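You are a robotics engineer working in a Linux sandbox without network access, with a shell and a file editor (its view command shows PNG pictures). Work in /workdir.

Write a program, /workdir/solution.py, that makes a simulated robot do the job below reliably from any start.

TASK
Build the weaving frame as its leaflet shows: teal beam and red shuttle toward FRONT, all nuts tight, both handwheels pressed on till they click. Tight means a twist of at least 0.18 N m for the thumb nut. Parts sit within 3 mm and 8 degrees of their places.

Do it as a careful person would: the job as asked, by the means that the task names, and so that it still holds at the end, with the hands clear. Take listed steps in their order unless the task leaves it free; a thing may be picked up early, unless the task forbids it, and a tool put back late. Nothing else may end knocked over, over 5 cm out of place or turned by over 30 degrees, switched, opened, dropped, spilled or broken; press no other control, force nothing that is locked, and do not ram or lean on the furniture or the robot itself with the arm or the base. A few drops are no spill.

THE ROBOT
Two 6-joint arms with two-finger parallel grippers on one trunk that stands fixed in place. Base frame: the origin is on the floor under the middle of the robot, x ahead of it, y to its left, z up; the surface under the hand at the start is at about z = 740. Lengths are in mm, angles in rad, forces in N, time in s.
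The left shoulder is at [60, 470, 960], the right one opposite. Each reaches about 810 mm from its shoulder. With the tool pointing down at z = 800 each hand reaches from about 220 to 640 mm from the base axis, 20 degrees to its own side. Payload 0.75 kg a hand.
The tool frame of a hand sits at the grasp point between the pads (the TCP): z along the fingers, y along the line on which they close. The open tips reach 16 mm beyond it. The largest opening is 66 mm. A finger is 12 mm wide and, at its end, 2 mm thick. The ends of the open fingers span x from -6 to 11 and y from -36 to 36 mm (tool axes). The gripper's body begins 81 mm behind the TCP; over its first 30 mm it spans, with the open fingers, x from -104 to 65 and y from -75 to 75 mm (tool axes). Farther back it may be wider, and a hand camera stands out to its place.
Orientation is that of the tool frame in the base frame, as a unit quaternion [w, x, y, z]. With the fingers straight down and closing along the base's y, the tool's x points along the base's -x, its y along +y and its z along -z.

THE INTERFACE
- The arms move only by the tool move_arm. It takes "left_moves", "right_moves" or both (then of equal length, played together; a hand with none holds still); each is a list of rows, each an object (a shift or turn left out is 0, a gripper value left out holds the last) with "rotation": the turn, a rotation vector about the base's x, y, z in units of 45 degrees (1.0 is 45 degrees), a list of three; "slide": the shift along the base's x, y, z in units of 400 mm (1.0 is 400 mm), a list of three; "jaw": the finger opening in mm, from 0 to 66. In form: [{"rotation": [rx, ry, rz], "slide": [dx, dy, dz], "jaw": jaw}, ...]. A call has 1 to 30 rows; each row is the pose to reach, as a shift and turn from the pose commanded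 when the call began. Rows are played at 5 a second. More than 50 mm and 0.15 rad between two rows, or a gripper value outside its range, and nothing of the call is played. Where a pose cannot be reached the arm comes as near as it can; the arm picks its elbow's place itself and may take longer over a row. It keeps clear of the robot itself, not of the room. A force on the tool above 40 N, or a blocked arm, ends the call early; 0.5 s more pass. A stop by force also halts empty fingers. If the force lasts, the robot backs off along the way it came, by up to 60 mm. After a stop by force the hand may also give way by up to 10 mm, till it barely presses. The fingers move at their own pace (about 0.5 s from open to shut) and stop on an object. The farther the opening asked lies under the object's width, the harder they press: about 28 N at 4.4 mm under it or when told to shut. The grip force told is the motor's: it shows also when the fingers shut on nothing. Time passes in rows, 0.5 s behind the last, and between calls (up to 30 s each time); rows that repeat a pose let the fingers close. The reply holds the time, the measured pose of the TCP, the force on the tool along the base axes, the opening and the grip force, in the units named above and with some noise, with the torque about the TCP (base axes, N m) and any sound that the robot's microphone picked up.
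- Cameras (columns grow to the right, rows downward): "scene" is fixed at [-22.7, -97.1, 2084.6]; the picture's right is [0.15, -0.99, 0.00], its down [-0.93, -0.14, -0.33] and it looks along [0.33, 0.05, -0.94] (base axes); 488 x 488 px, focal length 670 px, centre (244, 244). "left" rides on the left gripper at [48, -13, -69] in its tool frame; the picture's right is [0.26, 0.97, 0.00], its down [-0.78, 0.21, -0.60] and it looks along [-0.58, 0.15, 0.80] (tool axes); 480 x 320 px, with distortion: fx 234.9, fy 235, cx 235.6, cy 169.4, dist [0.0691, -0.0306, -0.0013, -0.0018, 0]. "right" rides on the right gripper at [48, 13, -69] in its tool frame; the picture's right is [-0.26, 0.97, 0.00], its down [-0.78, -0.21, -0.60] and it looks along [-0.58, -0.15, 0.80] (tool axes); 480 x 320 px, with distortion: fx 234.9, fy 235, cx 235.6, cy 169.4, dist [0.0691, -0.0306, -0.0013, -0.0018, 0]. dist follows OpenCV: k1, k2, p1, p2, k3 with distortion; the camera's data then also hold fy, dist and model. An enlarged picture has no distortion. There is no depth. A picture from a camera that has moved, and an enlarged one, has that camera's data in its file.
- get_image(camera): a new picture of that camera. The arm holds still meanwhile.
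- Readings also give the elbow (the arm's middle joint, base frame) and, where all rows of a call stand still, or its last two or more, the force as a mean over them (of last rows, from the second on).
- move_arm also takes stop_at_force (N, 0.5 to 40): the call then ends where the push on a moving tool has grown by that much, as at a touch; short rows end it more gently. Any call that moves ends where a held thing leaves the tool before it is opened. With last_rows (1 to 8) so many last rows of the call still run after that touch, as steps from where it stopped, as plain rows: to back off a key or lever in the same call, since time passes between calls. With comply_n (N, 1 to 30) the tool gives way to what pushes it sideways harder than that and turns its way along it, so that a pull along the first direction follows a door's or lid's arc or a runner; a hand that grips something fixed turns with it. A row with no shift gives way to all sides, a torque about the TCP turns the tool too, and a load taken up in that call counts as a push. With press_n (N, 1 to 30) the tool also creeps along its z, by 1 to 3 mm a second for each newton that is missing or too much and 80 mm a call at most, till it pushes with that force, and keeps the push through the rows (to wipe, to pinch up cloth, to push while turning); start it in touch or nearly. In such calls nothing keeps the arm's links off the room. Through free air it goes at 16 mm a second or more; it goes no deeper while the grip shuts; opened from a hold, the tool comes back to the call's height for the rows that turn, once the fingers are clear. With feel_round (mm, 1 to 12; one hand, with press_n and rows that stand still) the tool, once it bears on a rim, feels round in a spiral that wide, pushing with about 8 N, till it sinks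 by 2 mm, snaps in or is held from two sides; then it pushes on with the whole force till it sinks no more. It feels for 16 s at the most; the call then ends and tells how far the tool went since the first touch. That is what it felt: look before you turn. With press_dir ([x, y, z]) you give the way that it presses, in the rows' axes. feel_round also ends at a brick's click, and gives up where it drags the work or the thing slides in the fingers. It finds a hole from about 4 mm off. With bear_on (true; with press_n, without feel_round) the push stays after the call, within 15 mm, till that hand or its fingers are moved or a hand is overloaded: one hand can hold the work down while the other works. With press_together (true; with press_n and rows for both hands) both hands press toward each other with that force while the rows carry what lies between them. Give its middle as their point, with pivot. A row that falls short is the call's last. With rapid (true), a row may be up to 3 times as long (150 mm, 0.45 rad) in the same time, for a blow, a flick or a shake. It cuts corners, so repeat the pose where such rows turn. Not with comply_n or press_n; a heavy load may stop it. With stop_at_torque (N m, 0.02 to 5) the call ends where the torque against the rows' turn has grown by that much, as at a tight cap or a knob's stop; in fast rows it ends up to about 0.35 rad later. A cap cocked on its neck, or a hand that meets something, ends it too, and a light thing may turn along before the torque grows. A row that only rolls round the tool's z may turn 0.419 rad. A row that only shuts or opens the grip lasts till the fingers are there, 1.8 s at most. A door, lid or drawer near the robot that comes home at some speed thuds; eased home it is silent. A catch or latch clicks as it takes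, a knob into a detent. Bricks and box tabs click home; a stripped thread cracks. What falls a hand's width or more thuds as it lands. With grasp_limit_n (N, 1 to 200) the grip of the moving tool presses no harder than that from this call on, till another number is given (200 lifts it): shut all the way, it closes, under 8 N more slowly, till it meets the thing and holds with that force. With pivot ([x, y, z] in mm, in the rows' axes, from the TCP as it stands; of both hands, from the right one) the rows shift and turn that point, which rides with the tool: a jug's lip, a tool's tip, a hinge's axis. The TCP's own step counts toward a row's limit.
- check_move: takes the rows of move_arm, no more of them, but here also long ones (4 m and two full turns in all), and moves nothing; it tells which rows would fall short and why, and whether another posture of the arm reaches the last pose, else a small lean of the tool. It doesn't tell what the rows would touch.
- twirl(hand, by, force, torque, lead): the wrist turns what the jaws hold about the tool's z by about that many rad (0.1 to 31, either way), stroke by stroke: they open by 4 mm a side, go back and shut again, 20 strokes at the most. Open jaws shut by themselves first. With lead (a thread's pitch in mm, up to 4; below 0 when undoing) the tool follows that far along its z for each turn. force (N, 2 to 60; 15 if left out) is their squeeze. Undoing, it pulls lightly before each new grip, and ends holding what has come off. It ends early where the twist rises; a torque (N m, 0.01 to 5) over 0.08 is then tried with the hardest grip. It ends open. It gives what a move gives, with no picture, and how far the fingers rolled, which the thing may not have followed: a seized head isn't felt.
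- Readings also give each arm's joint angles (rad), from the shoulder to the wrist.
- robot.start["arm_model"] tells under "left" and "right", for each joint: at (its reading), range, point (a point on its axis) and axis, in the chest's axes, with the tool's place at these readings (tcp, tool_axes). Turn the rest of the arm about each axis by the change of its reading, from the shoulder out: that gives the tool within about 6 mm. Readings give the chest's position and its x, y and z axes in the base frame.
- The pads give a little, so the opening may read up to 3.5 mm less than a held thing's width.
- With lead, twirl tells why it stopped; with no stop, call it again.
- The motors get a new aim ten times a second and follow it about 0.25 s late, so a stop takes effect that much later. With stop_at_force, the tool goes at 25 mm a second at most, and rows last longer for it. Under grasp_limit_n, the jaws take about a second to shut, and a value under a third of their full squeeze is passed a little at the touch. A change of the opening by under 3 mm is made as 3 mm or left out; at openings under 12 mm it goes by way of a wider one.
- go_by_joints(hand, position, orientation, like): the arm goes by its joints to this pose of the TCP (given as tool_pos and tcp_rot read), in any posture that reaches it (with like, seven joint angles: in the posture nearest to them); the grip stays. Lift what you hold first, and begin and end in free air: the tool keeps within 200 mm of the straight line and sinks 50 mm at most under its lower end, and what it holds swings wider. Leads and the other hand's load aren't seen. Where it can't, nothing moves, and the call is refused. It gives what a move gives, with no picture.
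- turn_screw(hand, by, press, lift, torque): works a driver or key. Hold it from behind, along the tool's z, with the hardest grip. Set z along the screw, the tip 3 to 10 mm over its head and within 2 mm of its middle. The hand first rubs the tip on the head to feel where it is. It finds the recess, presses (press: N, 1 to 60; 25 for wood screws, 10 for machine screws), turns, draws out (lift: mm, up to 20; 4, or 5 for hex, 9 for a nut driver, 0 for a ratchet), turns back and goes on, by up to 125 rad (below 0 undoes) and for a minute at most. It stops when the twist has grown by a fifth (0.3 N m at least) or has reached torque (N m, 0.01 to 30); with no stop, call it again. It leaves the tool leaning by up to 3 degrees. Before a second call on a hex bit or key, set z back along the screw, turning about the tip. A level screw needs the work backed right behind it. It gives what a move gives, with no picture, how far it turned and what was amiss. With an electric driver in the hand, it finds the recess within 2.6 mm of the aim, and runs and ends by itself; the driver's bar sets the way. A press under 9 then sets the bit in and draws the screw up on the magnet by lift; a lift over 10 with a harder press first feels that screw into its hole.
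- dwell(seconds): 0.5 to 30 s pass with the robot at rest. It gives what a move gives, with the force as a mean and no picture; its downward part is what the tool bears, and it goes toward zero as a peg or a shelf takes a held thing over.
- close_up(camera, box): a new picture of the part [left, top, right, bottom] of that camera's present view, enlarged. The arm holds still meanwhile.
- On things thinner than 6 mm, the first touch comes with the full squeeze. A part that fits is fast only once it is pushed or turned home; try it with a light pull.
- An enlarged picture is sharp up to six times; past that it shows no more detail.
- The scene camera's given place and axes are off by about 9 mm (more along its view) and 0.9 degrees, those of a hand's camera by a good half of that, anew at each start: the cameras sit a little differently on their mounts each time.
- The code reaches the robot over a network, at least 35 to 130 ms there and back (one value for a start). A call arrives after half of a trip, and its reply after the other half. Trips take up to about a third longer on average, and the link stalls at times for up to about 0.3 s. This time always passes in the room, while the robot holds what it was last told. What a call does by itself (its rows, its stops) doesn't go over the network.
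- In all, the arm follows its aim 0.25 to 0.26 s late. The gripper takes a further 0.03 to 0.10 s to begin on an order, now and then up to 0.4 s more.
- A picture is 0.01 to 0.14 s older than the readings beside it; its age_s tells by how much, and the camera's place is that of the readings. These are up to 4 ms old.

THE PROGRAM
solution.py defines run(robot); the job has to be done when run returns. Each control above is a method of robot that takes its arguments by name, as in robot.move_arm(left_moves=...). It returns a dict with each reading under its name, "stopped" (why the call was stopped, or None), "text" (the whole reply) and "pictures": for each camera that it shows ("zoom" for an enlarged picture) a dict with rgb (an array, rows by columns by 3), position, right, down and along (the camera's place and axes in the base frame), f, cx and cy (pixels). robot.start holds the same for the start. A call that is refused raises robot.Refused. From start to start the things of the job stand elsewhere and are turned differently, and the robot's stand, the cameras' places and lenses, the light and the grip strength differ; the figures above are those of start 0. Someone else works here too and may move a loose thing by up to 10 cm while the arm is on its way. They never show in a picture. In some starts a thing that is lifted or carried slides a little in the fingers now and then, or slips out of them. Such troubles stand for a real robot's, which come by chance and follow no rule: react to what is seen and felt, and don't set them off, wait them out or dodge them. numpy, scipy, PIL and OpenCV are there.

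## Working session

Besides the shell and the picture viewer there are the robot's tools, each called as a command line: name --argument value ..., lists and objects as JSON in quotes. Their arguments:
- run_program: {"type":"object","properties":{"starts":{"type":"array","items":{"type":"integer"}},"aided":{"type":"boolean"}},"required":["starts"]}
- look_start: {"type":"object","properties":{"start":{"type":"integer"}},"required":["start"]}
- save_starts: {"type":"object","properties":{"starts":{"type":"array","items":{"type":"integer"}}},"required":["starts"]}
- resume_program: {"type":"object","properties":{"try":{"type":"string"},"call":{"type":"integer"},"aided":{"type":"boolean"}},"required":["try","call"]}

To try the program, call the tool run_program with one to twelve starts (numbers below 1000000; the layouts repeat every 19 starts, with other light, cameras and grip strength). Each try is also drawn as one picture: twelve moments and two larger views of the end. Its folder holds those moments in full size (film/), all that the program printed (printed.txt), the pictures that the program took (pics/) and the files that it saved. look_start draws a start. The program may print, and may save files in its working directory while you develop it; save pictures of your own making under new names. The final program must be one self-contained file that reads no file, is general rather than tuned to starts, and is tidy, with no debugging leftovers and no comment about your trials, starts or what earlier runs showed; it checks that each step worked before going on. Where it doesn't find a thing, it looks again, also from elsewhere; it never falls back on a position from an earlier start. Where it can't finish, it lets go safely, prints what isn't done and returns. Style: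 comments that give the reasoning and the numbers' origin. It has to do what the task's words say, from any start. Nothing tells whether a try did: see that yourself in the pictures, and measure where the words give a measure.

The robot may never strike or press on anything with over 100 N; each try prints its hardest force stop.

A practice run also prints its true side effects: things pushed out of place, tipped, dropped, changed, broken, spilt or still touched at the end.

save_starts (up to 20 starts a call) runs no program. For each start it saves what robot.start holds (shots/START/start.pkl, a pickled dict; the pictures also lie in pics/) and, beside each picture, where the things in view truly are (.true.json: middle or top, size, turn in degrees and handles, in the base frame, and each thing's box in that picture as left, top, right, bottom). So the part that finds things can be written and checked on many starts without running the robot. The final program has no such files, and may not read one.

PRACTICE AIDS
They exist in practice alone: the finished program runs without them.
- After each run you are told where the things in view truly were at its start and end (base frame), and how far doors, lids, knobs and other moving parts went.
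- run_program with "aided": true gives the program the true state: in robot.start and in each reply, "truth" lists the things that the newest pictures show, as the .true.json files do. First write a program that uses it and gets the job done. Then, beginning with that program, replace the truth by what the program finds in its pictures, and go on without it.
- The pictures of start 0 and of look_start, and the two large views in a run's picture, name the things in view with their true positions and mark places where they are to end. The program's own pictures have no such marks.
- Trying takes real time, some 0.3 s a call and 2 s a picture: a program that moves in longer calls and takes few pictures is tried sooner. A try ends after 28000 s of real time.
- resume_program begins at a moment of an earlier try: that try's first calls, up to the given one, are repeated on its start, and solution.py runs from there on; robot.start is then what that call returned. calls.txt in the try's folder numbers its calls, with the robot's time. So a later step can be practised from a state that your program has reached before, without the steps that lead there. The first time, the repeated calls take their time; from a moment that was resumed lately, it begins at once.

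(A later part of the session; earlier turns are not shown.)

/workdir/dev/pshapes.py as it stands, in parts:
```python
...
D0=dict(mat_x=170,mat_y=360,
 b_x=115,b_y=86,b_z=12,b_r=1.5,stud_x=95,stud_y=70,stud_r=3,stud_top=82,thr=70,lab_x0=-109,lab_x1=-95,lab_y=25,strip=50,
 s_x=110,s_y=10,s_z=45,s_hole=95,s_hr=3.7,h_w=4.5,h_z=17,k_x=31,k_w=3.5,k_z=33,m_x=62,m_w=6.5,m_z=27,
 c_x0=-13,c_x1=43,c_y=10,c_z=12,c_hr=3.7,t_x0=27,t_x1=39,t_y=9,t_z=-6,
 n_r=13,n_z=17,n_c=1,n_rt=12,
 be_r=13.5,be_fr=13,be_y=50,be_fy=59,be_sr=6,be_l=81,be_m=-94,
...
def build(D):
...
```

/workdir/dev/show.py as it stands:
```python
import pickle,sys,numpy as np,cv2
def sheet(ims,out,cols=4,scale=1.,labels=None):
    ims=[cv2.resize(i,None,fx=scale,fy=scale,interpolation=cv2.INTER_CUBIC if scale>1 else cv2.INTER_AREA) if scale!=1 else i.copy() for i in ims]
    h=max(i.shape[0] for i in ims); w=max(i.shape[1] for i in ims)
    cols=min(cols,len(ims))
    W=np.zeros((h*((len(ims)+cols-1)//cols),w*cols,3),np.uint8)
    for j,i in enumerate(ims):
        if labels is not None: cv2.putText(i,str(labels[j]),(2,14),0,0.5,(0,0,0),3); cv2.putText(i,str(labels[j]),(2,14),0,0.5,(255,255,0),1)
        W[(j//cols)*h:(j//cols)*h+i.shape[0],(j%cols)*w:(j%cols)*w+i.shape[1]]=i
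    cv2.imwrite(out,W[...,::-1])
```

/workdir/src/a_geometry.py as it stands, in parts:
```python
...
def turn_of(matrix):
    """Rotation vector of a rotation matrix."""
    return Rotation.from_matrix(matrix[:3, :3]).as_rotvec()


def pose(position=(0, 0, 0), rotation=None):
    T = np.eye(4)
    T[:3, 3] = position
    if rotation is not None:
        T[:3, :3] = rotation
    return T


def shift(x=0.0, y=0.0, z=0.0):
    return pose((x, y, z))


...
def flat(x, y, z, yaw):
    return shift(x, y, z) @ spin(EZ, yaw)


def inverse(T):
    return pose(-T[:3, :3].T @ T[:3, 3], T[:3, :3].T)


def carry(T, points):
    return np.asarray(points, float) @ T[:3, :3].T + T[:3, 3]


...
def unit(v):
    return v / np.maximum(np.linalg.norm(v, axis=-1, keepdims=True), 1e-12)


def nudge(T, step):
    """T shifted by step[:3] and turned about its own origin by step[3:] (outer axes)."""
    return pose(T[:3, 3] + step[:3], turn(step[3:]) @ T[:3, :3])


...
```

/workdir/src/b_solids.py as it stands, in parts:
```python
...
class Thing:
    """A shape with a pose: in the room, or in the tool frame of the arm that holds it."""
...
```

View /workdir/pics/a.png

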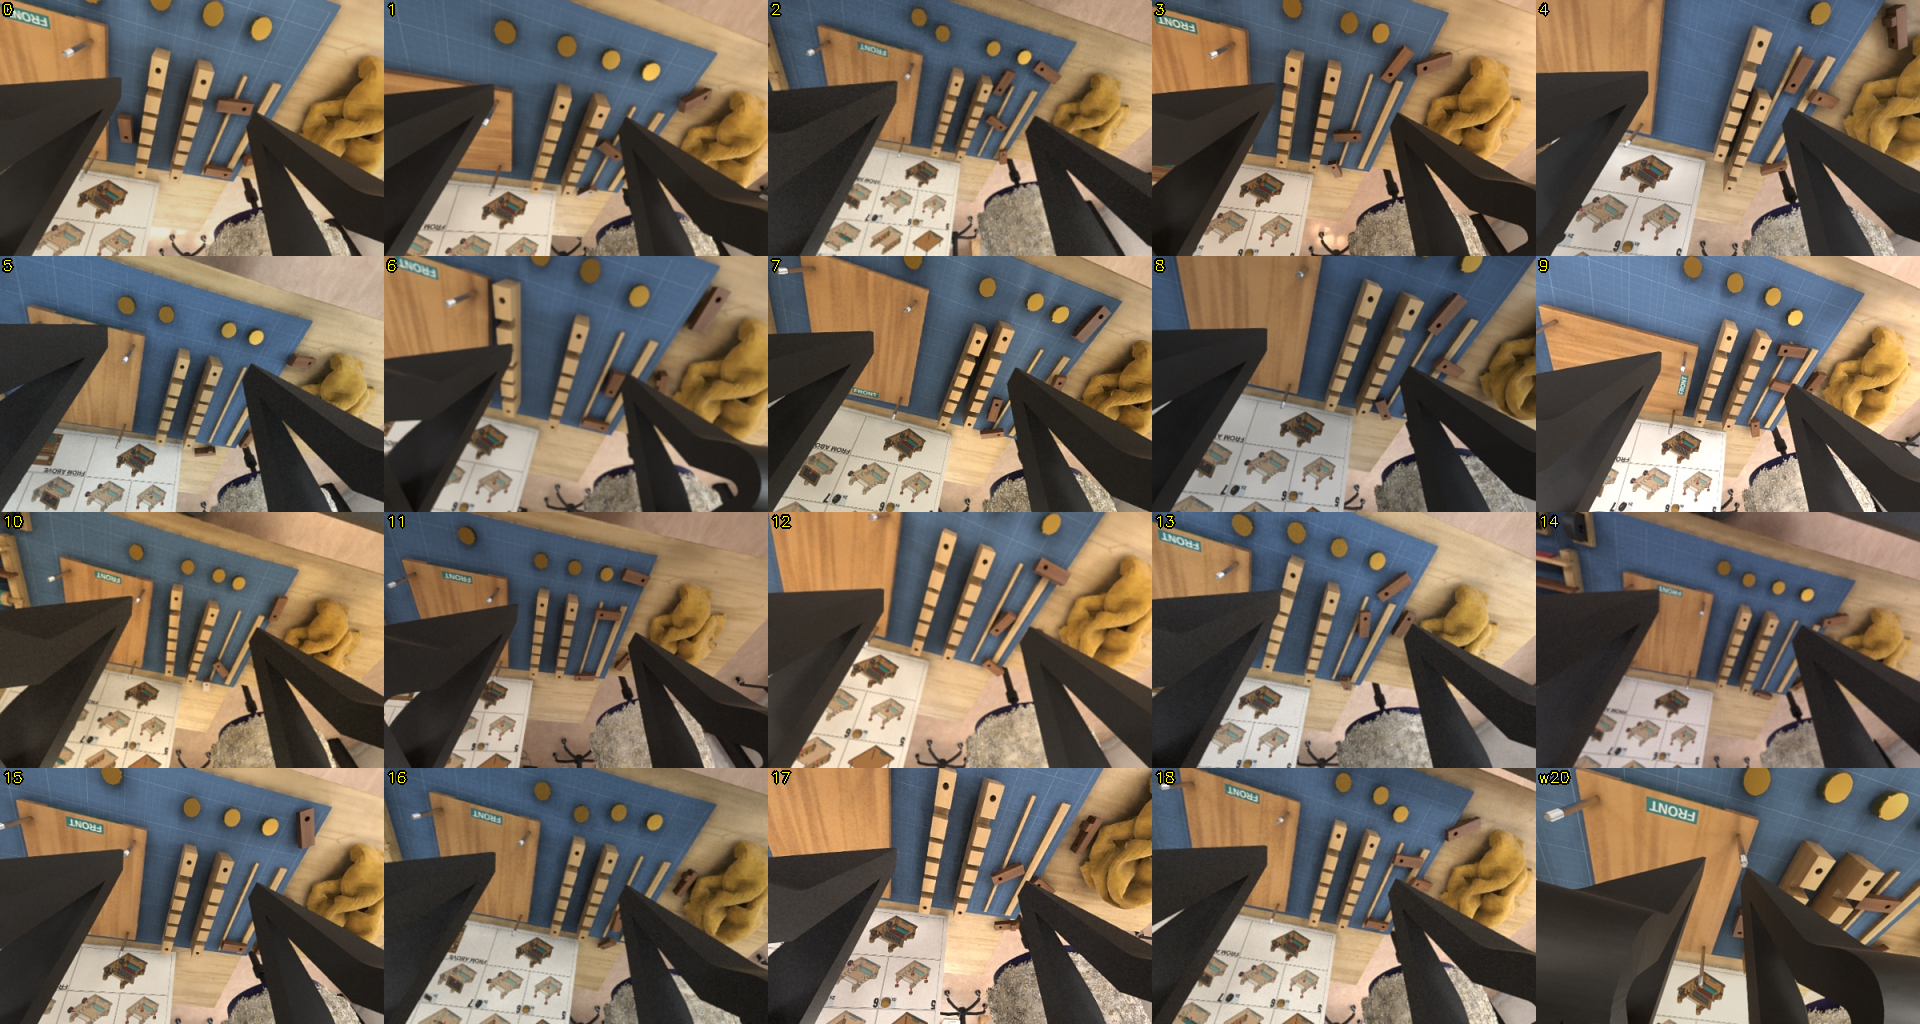

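```bash
cd /workdir; cat > src/d_edges.py <<'EOF'

# ======================================================================================
# Measuring in pictures: the edges that the shapes predict are looked for across
# themselves, and poses are shifted until both agree. Poses are in the mat's frame.
# ======================================================================================

UNKNOWN = -1
LOG_FLOOR = 12.0  # keeps the grain of dark pixels out of their logarithm


def chroma(rgb):
    """Two colour coordinates that shading leaves nearly unchanged."""
    v = np.log(rgb + LOG_FLOOR)
    return np.stack([v[..., 0] - v[..., 2], 2 * v[..., 1] - v[..., 0] - v[..., 2]], -1)


CHROMAS = chroma(PALETTE)
BRIGHTNESS = np.log(PALETTE.mean(1) + LOG_FLOOR)


def bluish(rgb):
    """The mat is the only blue thing about."""
    v = cv2.GaussianBlur(rgb, (0, 0), 0.8) + 4
    return (v[..., 2] > 1.12 * v[..., 0]) & (v[..., 2] > 1.04 * v[..., 1]) & (v[..., 2] > 30)


class View:
    """An undistorted picture, the camera's pose, and what rode with the robot then."""

    def __init__(self, picture, T, tint=None):
        raw = picture["rgb"].astype(np.float32)
        self.f, self.T = picture["f"], T
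        self.centre = np.array([picture["cx"], picture["cy"]]) - 0.5
        self.size = np.array(raw.shape[1::-1])
        self.blue = bluish(raw)
        self.tint = np.ones(3) if tint is None else tint
        if self.blue.mean() > 0.04:
            gain = PALETTE[0] / np.median(raw[self.blue], 0)
            self.tint = gain / gain.mean()
        self.rgb = raw * self.tint.astype(np.float32)
        self.riders = []  # things fixed to this camera: (thing, pose in the camera's frame)
        self.passers = []  # the other arm and its load: (thing, pose in the room)

    def project(self, points):
        c = (points - self.T[:3, 3]) @ self.T[:3, :3]
        return c[..., :2] / np.maximum(c[..., 2:], 1.0) * self.f + self.centre

    def depth(self, points):
        return (points - self.T[:3, 3]) @ self.T[:3, 2]

    def rays(self, pixels):
        """Rays whose length counts depth along the camera's axis."""
        return np.c_[(pixels - self.centre) / self.f, np.ones(len(pixels))] @ self.T[:3, :3].T

    def holds(self, pixels, margin):
        return ((pixels >= margin) & (pixels <= self.size - 1 - margin)).all(-1)

    def colours(self, pixels, image=None):
        grid = pixels.reshape(len(pixels), -1, 2).astype(np.float32)
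        image = self.rgb if image is None else image
        values = cv2.remap(image, grid, None, cv2.INTER_LINEAR, None, cv2.BORDER_REPLICATE)
        return values.reshape(pixels.shape[:-1] + image.shape[2:])

    def stage(self, things):
        """All that this picture may show, as (thing, pose) pairs."""
        riding = [(thing, self.T @ T) for thing, T in self.riders] + self.passers
        taken = [thing for thing, _ in riding]
        return riding + [(t, t.T) for t in things
                         if t.holder is None and t.T is not None and t not in taken]


def cast(stage, origin, rays):
    """What each ray meets first: depth, place in the stage, material and surface normal."""
    depth = np.full(len(rays), 1e5)
    which, material = np.full((2, len(rays)), UNKNOWN)
    normal = np.zeros((len(rays), 3))
    ways = unit(rays)

    def meets(towards, radius, subset):
        far = np.linalg.norm(towards)
        return far <= radius or ways[subset] @ towards > np.sqrt(far ** 2 - radius ** 2)

    everyone = np.arange(len(rays))
    for k, (thing, T) in enumerate(stage):
        shape = thing.shape
        near = everyone[meets(carry(T, shape.middle) - origin, shape.radius, everyone)].ravel()
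        if not len(near):
            continue
        start = (origin - T[:3, 3]) @ T[:3, :3]
        for solid, centre, radius in zip(shape.solids, carry(T, shape.centres), shape.radii):
            chosen = near[meets(centre - origin, radius, near)].ravel()
            if not len(chosen):
                continue
            slope = rays[chosen] @ (T[:3, :3] @ solid.normals.T)
            slope[slope == 0] = 1e-12
            cross = (solid.offsets - solid.normals @ start) / slope
            entries = np.where(slope < 0, cross, -1e9)
            entry = entries.max(1)
            leave = np.where(slope > 0, cross, 1e9).min(1)
            hit = (entry > 1) & (entry < leave) & (entry < depth[chosen])
            rows = chosen[hit]
            depth[rows], which[rows], material[rows] = entry[hit], k, solid.material
            normal[rows] = solid.normals[entries[hit].argmax(1)] @ T[:3, :3].T
    return depth, which, material, normal


def outline(view, shape, T, spacing):
    """Points on the creases and silhouettes that face the camera, with the direction
    across each in the picture, and the edge that each lies on."""
    sight = (view.T[:3, 3] - T[:3, 3]) @ T[:3, :3] - shape.ends.mean(1)
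    facing = (np.einsum("eki,ei->ek", shape.sides, sight) > 0).sum(1)
    edges = np.flatnonzero((facing == 1) | ((facing == 2) & ~shape.round))
    ends = carry(T, shape.ends[edges])
    ahead = view.depth(ends).min(1) > 5
    edges, ends = edges[ahead], ends[ahead]
    along = np.diff(view.project(ends), axis=1)[:, 0]
    # Marks are spread evenly over all edges in a row, so that short facets get their share.
    bounds = np.r_[0, np.cumsum(np.minimum(np.linalg.norm(along, axis=1), 600))]
    marks = np.arange(spacing / 2, bounds[-1], spacing)
    k = np.searchsorted(bounds, marks) - 1
    share = ((marks - bounds[k]) / (bounds[k + 1] - bounds[k]))[:, None]
    points = ends[k, 0] * (1 - share) + ends[k, 1] * share
    return points, unit(along[k])[:, ::-1] * (1, -1), edges[k]


class Edges:
    """The visible edge points of one thing in one view, and how well each place across
    them looks like the expected edge."""

    STEP = 0.5  # px between the samples of a profile

    def __init__(self, view, stage, thing, reach, spacing=4.0):
        own = [t for t, _ in stage].index(thing)
        self.view, self.T = view, stage[own][1]
        points, across, edge = outline(view, thing.shape, self.T, spacing)
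        pixels = view.project(points)
        inside = view.holds(pixels, 4)
        points, across, pixels, edge = (v[inside] for v in (points, across, pixels, edge))
        depth, n = view.depth(points), len(points)
        # One ray to either side tells whether the edge is hidden and what it divides.
        probes = np.r_[pixels - 1.5 * across, pixels + 1.5 * across]
        met, which, material, normal = cast(stage, view.T[:3, 3], view.rays(probes))
        met, which, material = (v.reshape(2, n) for v in (met, which, material))
        normal = normal.reshape(2, n, 3)
        slack = 1.0 + 5 * depth / view.f
        mine = which == own
        contrast = material[0] != material[1]
        bent = (normal[0] * normal[1]).sum(1) < 0.7
        keep = ((met.min(0) > depth - slack) & (mine & (met < depth + slack)).any(0)
                & (contrast | bent | (np.abs(met[0] - met[1]) > 3 * slack)))
        self.points, self.across, self.edge = points[keep], across[keep], edge[keep]
        self.material, self.up = material[:, keep], normal[:, keep, 2]
        self.count = len(self.points)
        if self.count:
            self.scale = view.f / depth[keep]  # px per mm
            self._profile(pixels[keep], reach)

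    def _profile(self, pixels, reach):
        """reach: how far to look, in mm."""
        span = np.clip(reach * self.scale, 2.5, 24)
        half = int(span.max() / self.STEP) + 1
        self.places = np.arange(-half, half + 1) * self.STEP
        line = np.arange(-half - 4, half + 5) * self.STEP
        middle = pixels[:, None] + self.across[:, None] * line[None, :, None]
        along = (self.across[:, ::-1] * (1, -1))[:, None]
        rgb = sum(self.view.colours(middle + along * s) for s in (-1, 0, 1)) / 3
        slope = np.linalg.norm(rgb[:, 6:-2] - rgb[:, 2:-6], axis=2)
        level = (rgb[:, 6:-2] + rgb[:, 2:-6]).mean(2) / 2
        strength = slope / (level + 30)
        tone = chroma(rgb)
        misfit = 0
        for side, found in ((0, tone[:, :-8]), (1, tone[:, 8:])):
            material = self.material[side]
            off = np.linalg.norm(found - CHROMAS[material][:, None], axis=2)
            misfit = misfit + (off / TONE_SPREAD[material][:, None]) ** 2
        # Light falls from above, so an upward face is brighter than an upright one.
        bright = BRIGHTNESS[self.material] + 0.5 * np.clip(self.up, 0, 1)
        rise = np.where((self.material == UNKNOWN).any(0), 0, bright[1] - bright[0])
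        found_rise = np.log((rgb[:, 8:].mean(2) + LOG_FLOOR) / (rgb[:, :-8].mean(2) + LOG_FLOOR))
        wrong_way = np.maximum(-found_rise * np.sign(rise)[:, None], 0)
        misfit = misfit + (wrong_way * np.abs(rise)[:, None] / 0.06) ** 2
        likeness = strength ** 2 / (strength ** 2 + 0.15 ** 2) / (1 + misfit / 4) ** 2
        before, after = np.roll(slope, 1, 1), np.roll(slope, -1, 1)
        peak = (slope >= before) & (slope > after) & (np.abs(self.places) < span[:, None])
        peak[:, [0, -1]] = False
        self.likeness = likeness * peak
        bend = np.minimum(before - 2 * slope + after, -1e-6)
        self.found = self.places + np.clip((before - after) / bend / 2, -0.5, 0.5) * self.STEP
        # Edges between like surfaces often fail to show, and count less.
        change = np.linalg.norm(np.diff(CHROMAS[self.material], axis=0)[0], axis=1)
        self.expect = np.clip(change / 0.6 + np.abs(rise), 0.15, 1.0)

    def pull(self):
        """Pixels that each point moves across its edge per mm of shift in the room."""
        view = self.view
        lean = ((view.project(self.points) - view.centre) * self.across).sum(1) / view.f
        return (np.c_[self.across, -lean] * self.scale[:, None]) @ view.T[:3, :3].T

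    def jacobian(self, pivot):
        pull = self.pull()
        return np.c_[pull, np.cross(self.points - pivot, pull)]

    def nearest(self, predicted, blur):
        """For each point the best edge near its predicted offset: offset and weight."""
        weight = self.likeness / (1 + ((self.found - predicted[:, None]) / blur) ** 2) ** 2
        best = weight.argmax(1)[:, None]
        return (np.take_along_axis(v, best, 1)[:, 0] for v in (self.found, weight))


TONE_SPREAD = np.array([{"hole": 0.5, "mirror": 0.6, "steel": 0.35, "brass": 0.3,
                         "red": 0.35}.get(m, 0.22) for m in MATERIALS] + [9.0])
EOF
cat > dev/core.py <<'EOF'
import sys,os,pickle,time,json
sys.path.insert(0,'/workdir/dev')
for f in ('a_geometry','b_solids','d_edges'): exec(open(f'/workdir/src/{f}.py').read())
from show import sheet
def campose(p):
    R=np.array([p['right'],p['down'],p['along']],float).T
    u,s,vt=np.linalg.svd(R); return pose(p['position'],u@vt)
def overlay(view,things,sc=3,only=None,gain=1):
    im=cv2.resize(np.clip(view.rgb*gain,0,255).astype(np.uint8),None,fx=sc,fy=sc,interpolation=cv2.INTER_CUBIC)
    st=view.stage(things)
    for t,_ in st:
        if only and t.name not in only: continue
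        e=Edges(view,st,t,1.5,spacing=2.)
        if not e.count: continue
        off,w=e.nearest(np.zeros(e.count),1.0)
        for (u,v),ww in zip(view.project(e.points),w):
            cv2.circle(im,(int(round(((u+.5)*sc-.5)*16)),int(round(((v+.5)*sc-.5)*16))),14,(0,255,0) if ww>.25 else (255,0,255),-1,cv2.LINE_AA,4)
    return im
EOF
cat > dev/t1.py <<'EOF'
from core import *
exec(open('/workdir/dev/pshapes.py').read())
d=pickle.load(open('/workdir/dev/geo0.pkl','rb')); P=d['pics']; TT=pickle.load(open('/workdir/dev/geo0_T.pkl','rb'))
print(type(TT), list(TT.keys()) if isinstance(TT,dict) else len(TT)); k=list(TT.keys())[0]; print(type(TT[k]),TT[k][0] if isinstance(TT[k],tuple) else TT[k])
EOF
cd dev; python t1.py; grep -n "truly" -A3 ../runs/009_start0/*.txt | head; ls ../runs/009_start0
```

```text
<class 'dict'> [0, 3, 6, 9, 12, 15, 18, 21, 24, 41, 42, 43, 44, 45, 46, 63, 66, 69, 72, 75, 78, 81, 84, 87, 90, 93, 96, 99, 102, 103]
<class 'tuple'> [[-2.51587867e-01  7.75205831e-01  5.79447551e-01  3.35690799e+02]
 [ 9.67815653e-01  1.97777790e-01  1.55617501e-01  2.16600391e+02]
 [ 6.03373815e-03  5.99949885e-01 -8.00014830e-01  9.48897816e+02]
 [ 0.00000000e+00  0.00000000e+00  0.00000000e+00  1.00000000e+00]]
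calls.txt
data.pkl
film
film.png
pics
printed.txt
solution.py
```

```bash
cd /workdir/dev; cat > ba.py <<'EOF'
from core import *
exec(open('/workdir/dev/pshapes.py').read())
d=pickle.load(open('/workdir/dev/geo0.pkl','rb')); P=d['pics']; TT=pickle.load(open('/workdir/dev/geo0_T.pkl','rb'))
M=shift(-481,29,-749)
views={}
for i,p in enumerate(P[:104]):
    if p['tag']=='finger': continue
    if i in TT: j=i
    if j in(15,18): continue
    T=M@TT[j][0]@inverse(campose(P[j]))@campose(p)
    views[i]=View(p,T,views[j].tint if i!=j else None); views[i].cam=p['cam']
def at(x,y,z,yaw=0): return M@flat(x,y,z,yaw*DEG)
def initial():
    return [('mat','mat',pose()),('base','base',at(515.5,-29.5,749)),('side0','side',at(520.5,125.5,749,-1)),('side1','side',at(520.5,187.5,749,1)),
 ('cap0','cap',at(462,250,757,-84)@shift(-15)),('cap1','cap',at(611,277,757,-90)@shift(-15)),
 ('nut0','nut',at(355,240,749)),('nut1','nut',at(355,178,749)),('nut2','nut',at(355,116,749)),('nut3','nut',at(368,45,749)),
 ('teal','teal',at(507,-275,771)),('cream','cream',at(573,-275,771)),('heddle','heddle',at(628,-275,760)),('stick','stick',at(452,-275,765)),('shuttle','shuttle',at(405,-275,765)),
 ('wheel0','wheel',at(346,-180,772)),('wheel1','wheel',at(346,-250,772)),('cr0','cradle',at(346,-180,749)),('cr1','cradle',at(346,-250,749)),
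 ('rack','rack',at(481,-275,749)),('rails','rails',pose())]
if os.path.exists('ba.pkl'):
    D,poses=pickle.load(open('ba.pkl','rb'))
else: D,poses=dict(D0),{}
D={**D0,**D}
S=build(D); things=[]; kind={}
for n,k,T in initial(): things.append(Thing(n,S[k],poses.get(n,T))); kind[n]=k
def bundle(names,keys,its,use=None,fixed=(),planar=()):
    global S
    mov=[t for t in things if t.name in names]
    for reach in its:
        S=build(D)
        for t in things: t.shape=S[kind[t.name]]
        dS={k:build({**D,k:D[k]+.05}) for k in keys}
        N=6*len(mov)+len(keys); rows=[]
        for i,v in views.items():
            if use and i not in use: continue
            st=v.stage(things)
            for a,t in enumerate(mov):
                e=Edges(v,st,t,reach)
                if not e.count: continue
                J=np.zeros((e.count,N)); J[:,6*a:6*a+6]=e.jacobian(t.T[:3,3]); pull=e.pull()@t.T[:3,:3]
                en=t.shape.ends[e.edge]; loc=carry(inverse(t.T),e.points); dv=en[:,1]-en[:,0]; sh=(((loc-en[:,0])*dv).sum(1)/(dv*dv).sum(1))[:,None]
                for b,k in enumerate(keys):
                    de=(dS[k][kind[t.name]].ends-t.shape.ends)[e.edge]/.05
                    J[:,6*len(mov)+b]=((de[:,0]*(1-sh)+de[:,1]*sh)*pull).sum(1)
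                rows.append((e,J))
        pr=[]
        for t in mov: pr+= [1e-4]*3+[1e-6]*3 if t.name in fixed else [5,5,1e-4,1e-6,1e-6,.1] if t.name in planar else [5,5,5,.1,.1,.1]
        pr=1/np.array(pr+[1.]*len(keys))**2; x=np.zeros(N)
        for it in range(5):
            H=np.diag(pr); g=np.zeros(N); res=[]
            for e,J in rows:
                blur=np.maximum(reach*e.scale*(.6-.1*it),.7)[:,None]
                off,w=e.nearest(J@x,blur); w=w*e.expect/np.maximum(e.scale,1)**2*4
                H+=(J*w[:,None]).T@J; g+=J.T@(w*off)
            x=np.linalg.solve(H,g)
        for a,t in enumerate(mov): t.T=nudge(t.T,x[6*a:6*a+6])
        for b,k in enumerate(keys): D[k]+=x[6*len(mov)+b]
    C=np.sqrt(np.diag(np.linalg.inv(H)))
    S=build(D)
    for t in things: t.shape=S[kind[t.name]]
    for t in mov: print(t.name,np.round(t.T[:3,3],2),np.round(turn_of(t.T)/DEG,2))
    print(' '.join(f'{k}={D[k]:.2f}({C[6*len(mov)+b]:.2f})' for b,k in enumerate(keys)))
def save(): pickle.dump((D,{t.name:t.T for t in things}),open('ba.pkl','wb'))
def show(idx,cols=2,sc=2,only=None): sheet([overlay(views[i],things,sc,only) for i in idx],'/workdir/pics/a.png',cols,1,idx)
EOF
cat > t2.py <<'EOF'
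from ba import *
t=time.time()
bundle(['mat'],['mat_x','mat_y'],[3,2,1],planar=['mat'])
bundle(['base'],['b_x','b_y','b_z','stud_x','stud_y','stud_r','stud_top','thr','lab_x0','lab_x1','lab_y'],[3,2,1,1],planar=['base'])
bundle(['side0','side1'],[k for k in D if k[:2] in('s_','h_','k_','m_')],[3,2,1,1],planar=['side0','side1'])
bundle(['cap0','cap1'],[k for k in D if k[:2] in('c_',)],[4,3,2,1,1])
n=[f'nut{i}' for i in range(4)]
bundle(n,['n_r','n_z','n_rt'],[4,3,2,1,1],planar=n)
print(time.time()-t)
save(); show([1,4,13,47])
EOF
python t2.py
```

```text
mat [-0.44  0.28 -0.  ] [-0.    0.   -0.01]
mat_x=168.99(0.03) mat_y=359.20(0.02)
base [35.1  0.2  0. ] [-0.    0.    0.02]
b_x=114.42(0.07) b_y=86.22(0.05) b_z=15.69(0.06) stud_x=94.94(0.04) stud_y=70.01(0.04) stud_r=2.73(0.03) stud_top=82.28(0.15) thr=69.25(0.09) lab_x0=-108.65(0.06) lab_x1=-94.84(0.08) lab_y=24.89(0.08)
side0 [ 39.92 155.23   0.  ] [-0.    0.   -1.04]
side1 [ 39.92 217.16   0.  ] [-0.    0.    0.98]
s_x=109.60(0.05) s_y=9.88(0.02) s_z=44.66(0.04) s_hole=94.79(0.08) s_hr=3.57(0.05) h_w=4.41(0.06) h_z=16.30(0.25) k_x=29.96(0.04) k_w=3.40(0.04) k_z=32.88(0.26) m_x=65.91(0.05) m_w=6.40(0.06) m_z=24.97(0.18)
cap0 [-19.96 295.1    8.42] [ 6.000e-02 -3.700e-01 -8.426e+01]
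cap1 [130.97 322.09   8.16] [ -0.18  -0.24 -90.33]
c_x0=-12.87(0.16) c_x1=42.75(0.14) c_y=9.93(0.06) c_z=11.49(0.15) c_hr=3.34(0.07)
nut0 [-124.84  270.1     0.  ] [0.   0.   0.07]
nut1 [-124.81  208.14    0.  ] [ 0.   -0.   -0.27]
nut2 [-124.87  146.23    0.  ] [ 0.   -0.   -0.15]
nut3 [-111.74   71.2    -0.  ] [-0.    0.    2.87]
n_r=11.86(0.16) n_z=17.03(0.24) n_rt=11.92(0.08)
10.109282732009888
```

View /workdir/pics/a.png

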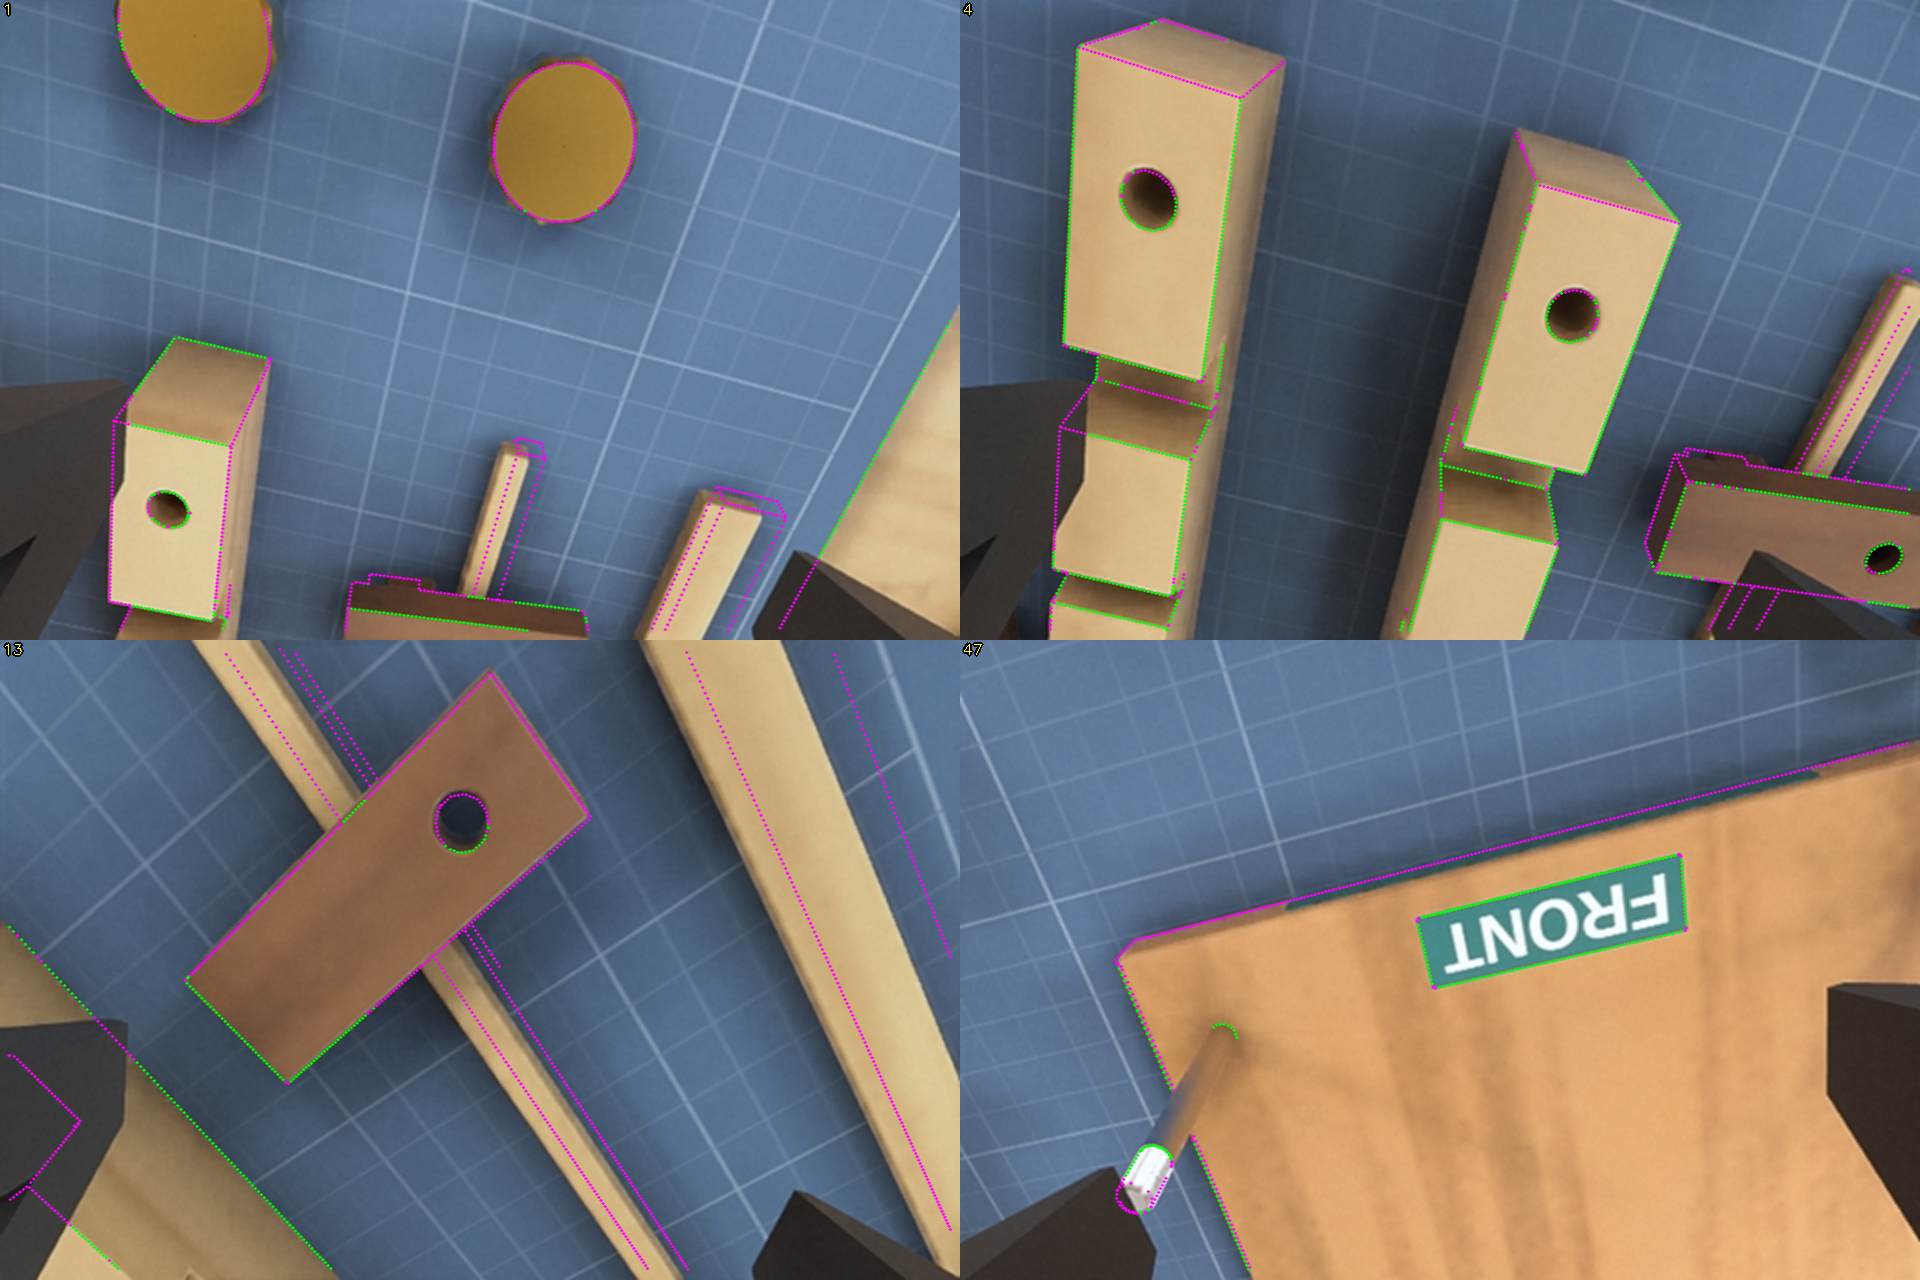

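```bash
cd /workdir; python - <<'EOF'
s=open('src/d_edges.py').read()
a=s.index("        # One ray to either side"); b=s.index("        self.points, self.across, self.edge =")
s=s[:a]+'''        # One ray tells whether the edge is hidden, and one to either side what it divides.
        rays = view.rays(np.r_[pixels - 1.5 * across, pixels + 1.5 * across, pixels])
        met, which, material, normal = cast(stage, view.T[:3, 3], rays)
        spots, normal = (rays * met[:, None]).reshape(3, n, 3), normal.reshape(3, n, 3)[:2]
        hidden = met[2 * n:] < depth - 0.6
        met, which, material = (v.reshape(3, n)[:2] for v in (met, which, material))
        crowded = ((which != own) & (met < depth - 3 - 8 * depth / view.f)).any(0)
        bent = (normal[0] * normal[1]).sum(1) < 0.7
        stepped = np.abs(((spots[1] - spots[0]) * normal).sum(2)).min(0) > 1.5
        keep = (~hidden & ~crowded & (which == own).any(0)
                & ((material[0] != material[1]) | bent | stepped))
'''+s[b:]
open('src/d_edges.py','w').write(s)
EOF
cd dev; cat > t3.py <<'EOF'
from ba import *
D.update(ra_y0=277,ra_y1=282,rb_y0=324,rb_y1=338)
bundle(['rails'],[k for k in D if k[:3] in('ra_','rb_')],[4,3,2,1],fixed=['rails'])
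bundle(['teal','cream'],[k for k in D if k[:3] in('be_',)],[4,3,2,1])
bundle(['wheel0','wheel1'],[k for k in D if k[:2] in('w_',)],[4,3,2,1])
bundle(['heddle'],['he_x','he_y','he_z'],[4,3,2,1])
bundle(['stick','shuttle'],[k for k in D if k[:3] in('st_','sh_')],[4,3,2,1])
bundle(['cr0','cr1'],[k for k in D if k[:3] in('cr_',)],[4,3,2,1],planar=['cr0','cr1'])
save(); show([64,70,79,82,85,91],3,1.3)
EOF
python t3.py
```

```text
rails [0. 0. 0.] [ 0. -0.  0.]
ra_y0=277.39(0.03) ra_y1=283.10(0.03) ra_z=7.67(0.08) rb_y0=324.45(0.03) rb_y1=338.23(0.05) rb_z=7.43(0.09) ra_x0=-64.54(0.10) ra_x1=154.80(0.22)
teal [  27.1  -244.8    21.57] [-0.21 -3.78 -0.14]
cream [  92.8  -244.75   22.09] [ 0.09 -5.72  0.02]
be_r=14.57(0.02) be_fr=14.00(0.05) be_y=49.83(0.04) be_fy=58.77(0.08) be_sr=5.99(0.04) be_l=80.84(0.10) be_m=-93.32(0.11)
wheel0 [-133.82 -149.98   23.36] [-0.7   0.89 -0.2 ]
wheel1 [-133.77 -219.85   23.4 ] [0.25 2.66 0.24]
w_r=19.82(0.04) w_y=7.96(0.05) w_c=1.41(0.09) w_br=6.54(0.14) w_hr=8.03(0.13)
heddle [ 147.86 -244.86   11.63] [-0.12 -0.02 -0.1 ]
he_x=4.00(0.04) he_y=79.58(0.06) he_z=76.69(0.16)
stick [ -28.02 -244.66   16.63] [ 0.05 -0.39 -0.03]
shuttle [ -75.03 -244.65   16.7 ] [-0.01  0.09 -0.06]
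st_x=2.95(0.02) st_y=79.64(0.07) st_z=23.25(0.24) st_ty=58.78(0.23) st_tz=-7.69(0.24) sh_x=4.96(0.05) sh_y=52.61(0.19) sh_z0=-0.49(0.29) sh_z1=18.01(0.28)
cr0 [-133.82 -149.79    0.  ] [ 0. -0. -0.]
cr1 [-133.84 -219.88    0.  ] [ 0.   -0.   -0.04]
cr_x=26.03(0.03) cr_y=14.96(0.03) cr_z=11.69(0.07) cr_ix=20.66(0.10) cr_iy=9.10(0.06)
```

View /workdir/pics/a.png

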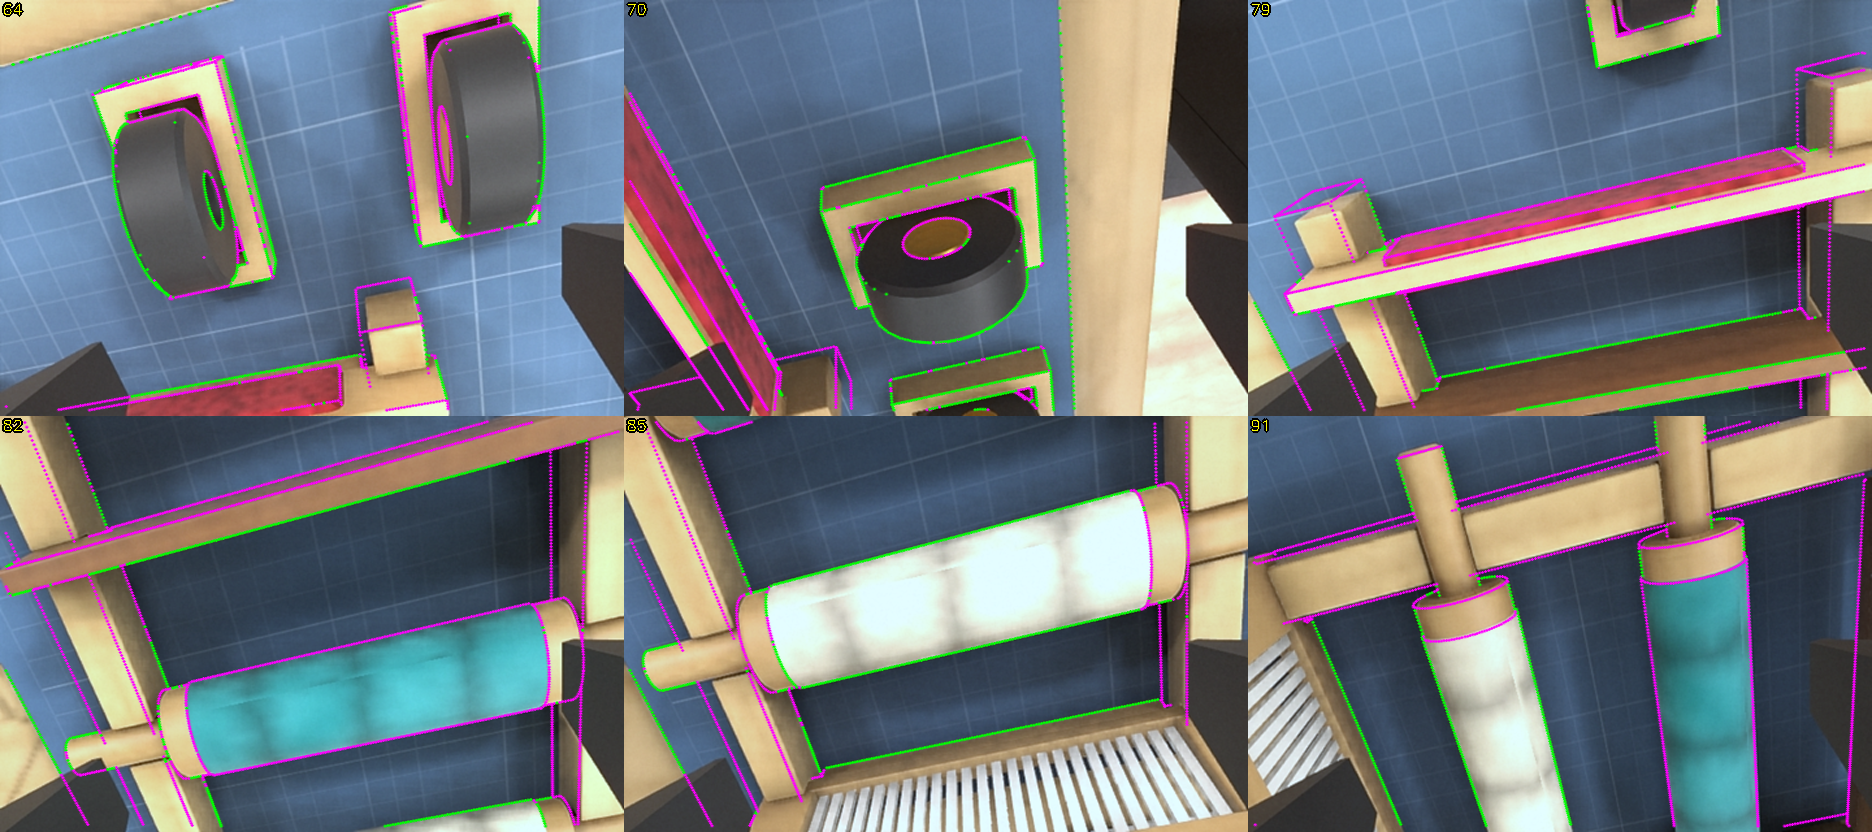

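```bash
cd /workdir/dev; cat > t4.py <<'EOF'
from ba import *
D.update(r_y=67,r_w=7,r_z=24,r_x0=-91,r_x1=164)
bundle(['rack'],[k for k in D if k[:2] in('r_',)],[4,3,2,1],fixed=['rack'])
save()
ims=[]
for i in (27,31,35,49,53,57):
    im=(np.clip((P[i]['rgb']/255.)**.5,0,1)*255).astype(np.uint8); ims.append(im)
sheet(ims,'/workdir/pics/a.png',3,1.33,[P[i]['read'][P[i]['cam']+'_width'] for i in (27,31,35,49,53,57)])
print([(i,P[i]['box']) for i in range(27,41)])
EOF
python t4.py
```

```text
rack [   0. -246.    0.] [-0.  0.  0.]
r_y=68.96(0.02) r_w=6.97(0.02) r_z=23.53(0.05) r_x0=-91.75(0.05) r_x1=166.32(0.33)
[(27, [0, 0, 480, 320]), (28, [120, 60, 360, 220]), (29, [0, 0, 480, 320]), (30, [120, 60, 360, 220]), (31, [0, 0, 480, 320]), (32, [120, 60, 360, 220]), (33, [0, 0, 480, 320]), (34, [120, 60, 360, 220]), (35, [0, 0, 480, 320]), (36, [120, 60, 360, 220]), (37, [0, 0, 480, 320]), (38, [120, 60, 360, 220]), (39, [0, 0, 480, 320]), (40, [120, 60, 360, 220])]
```

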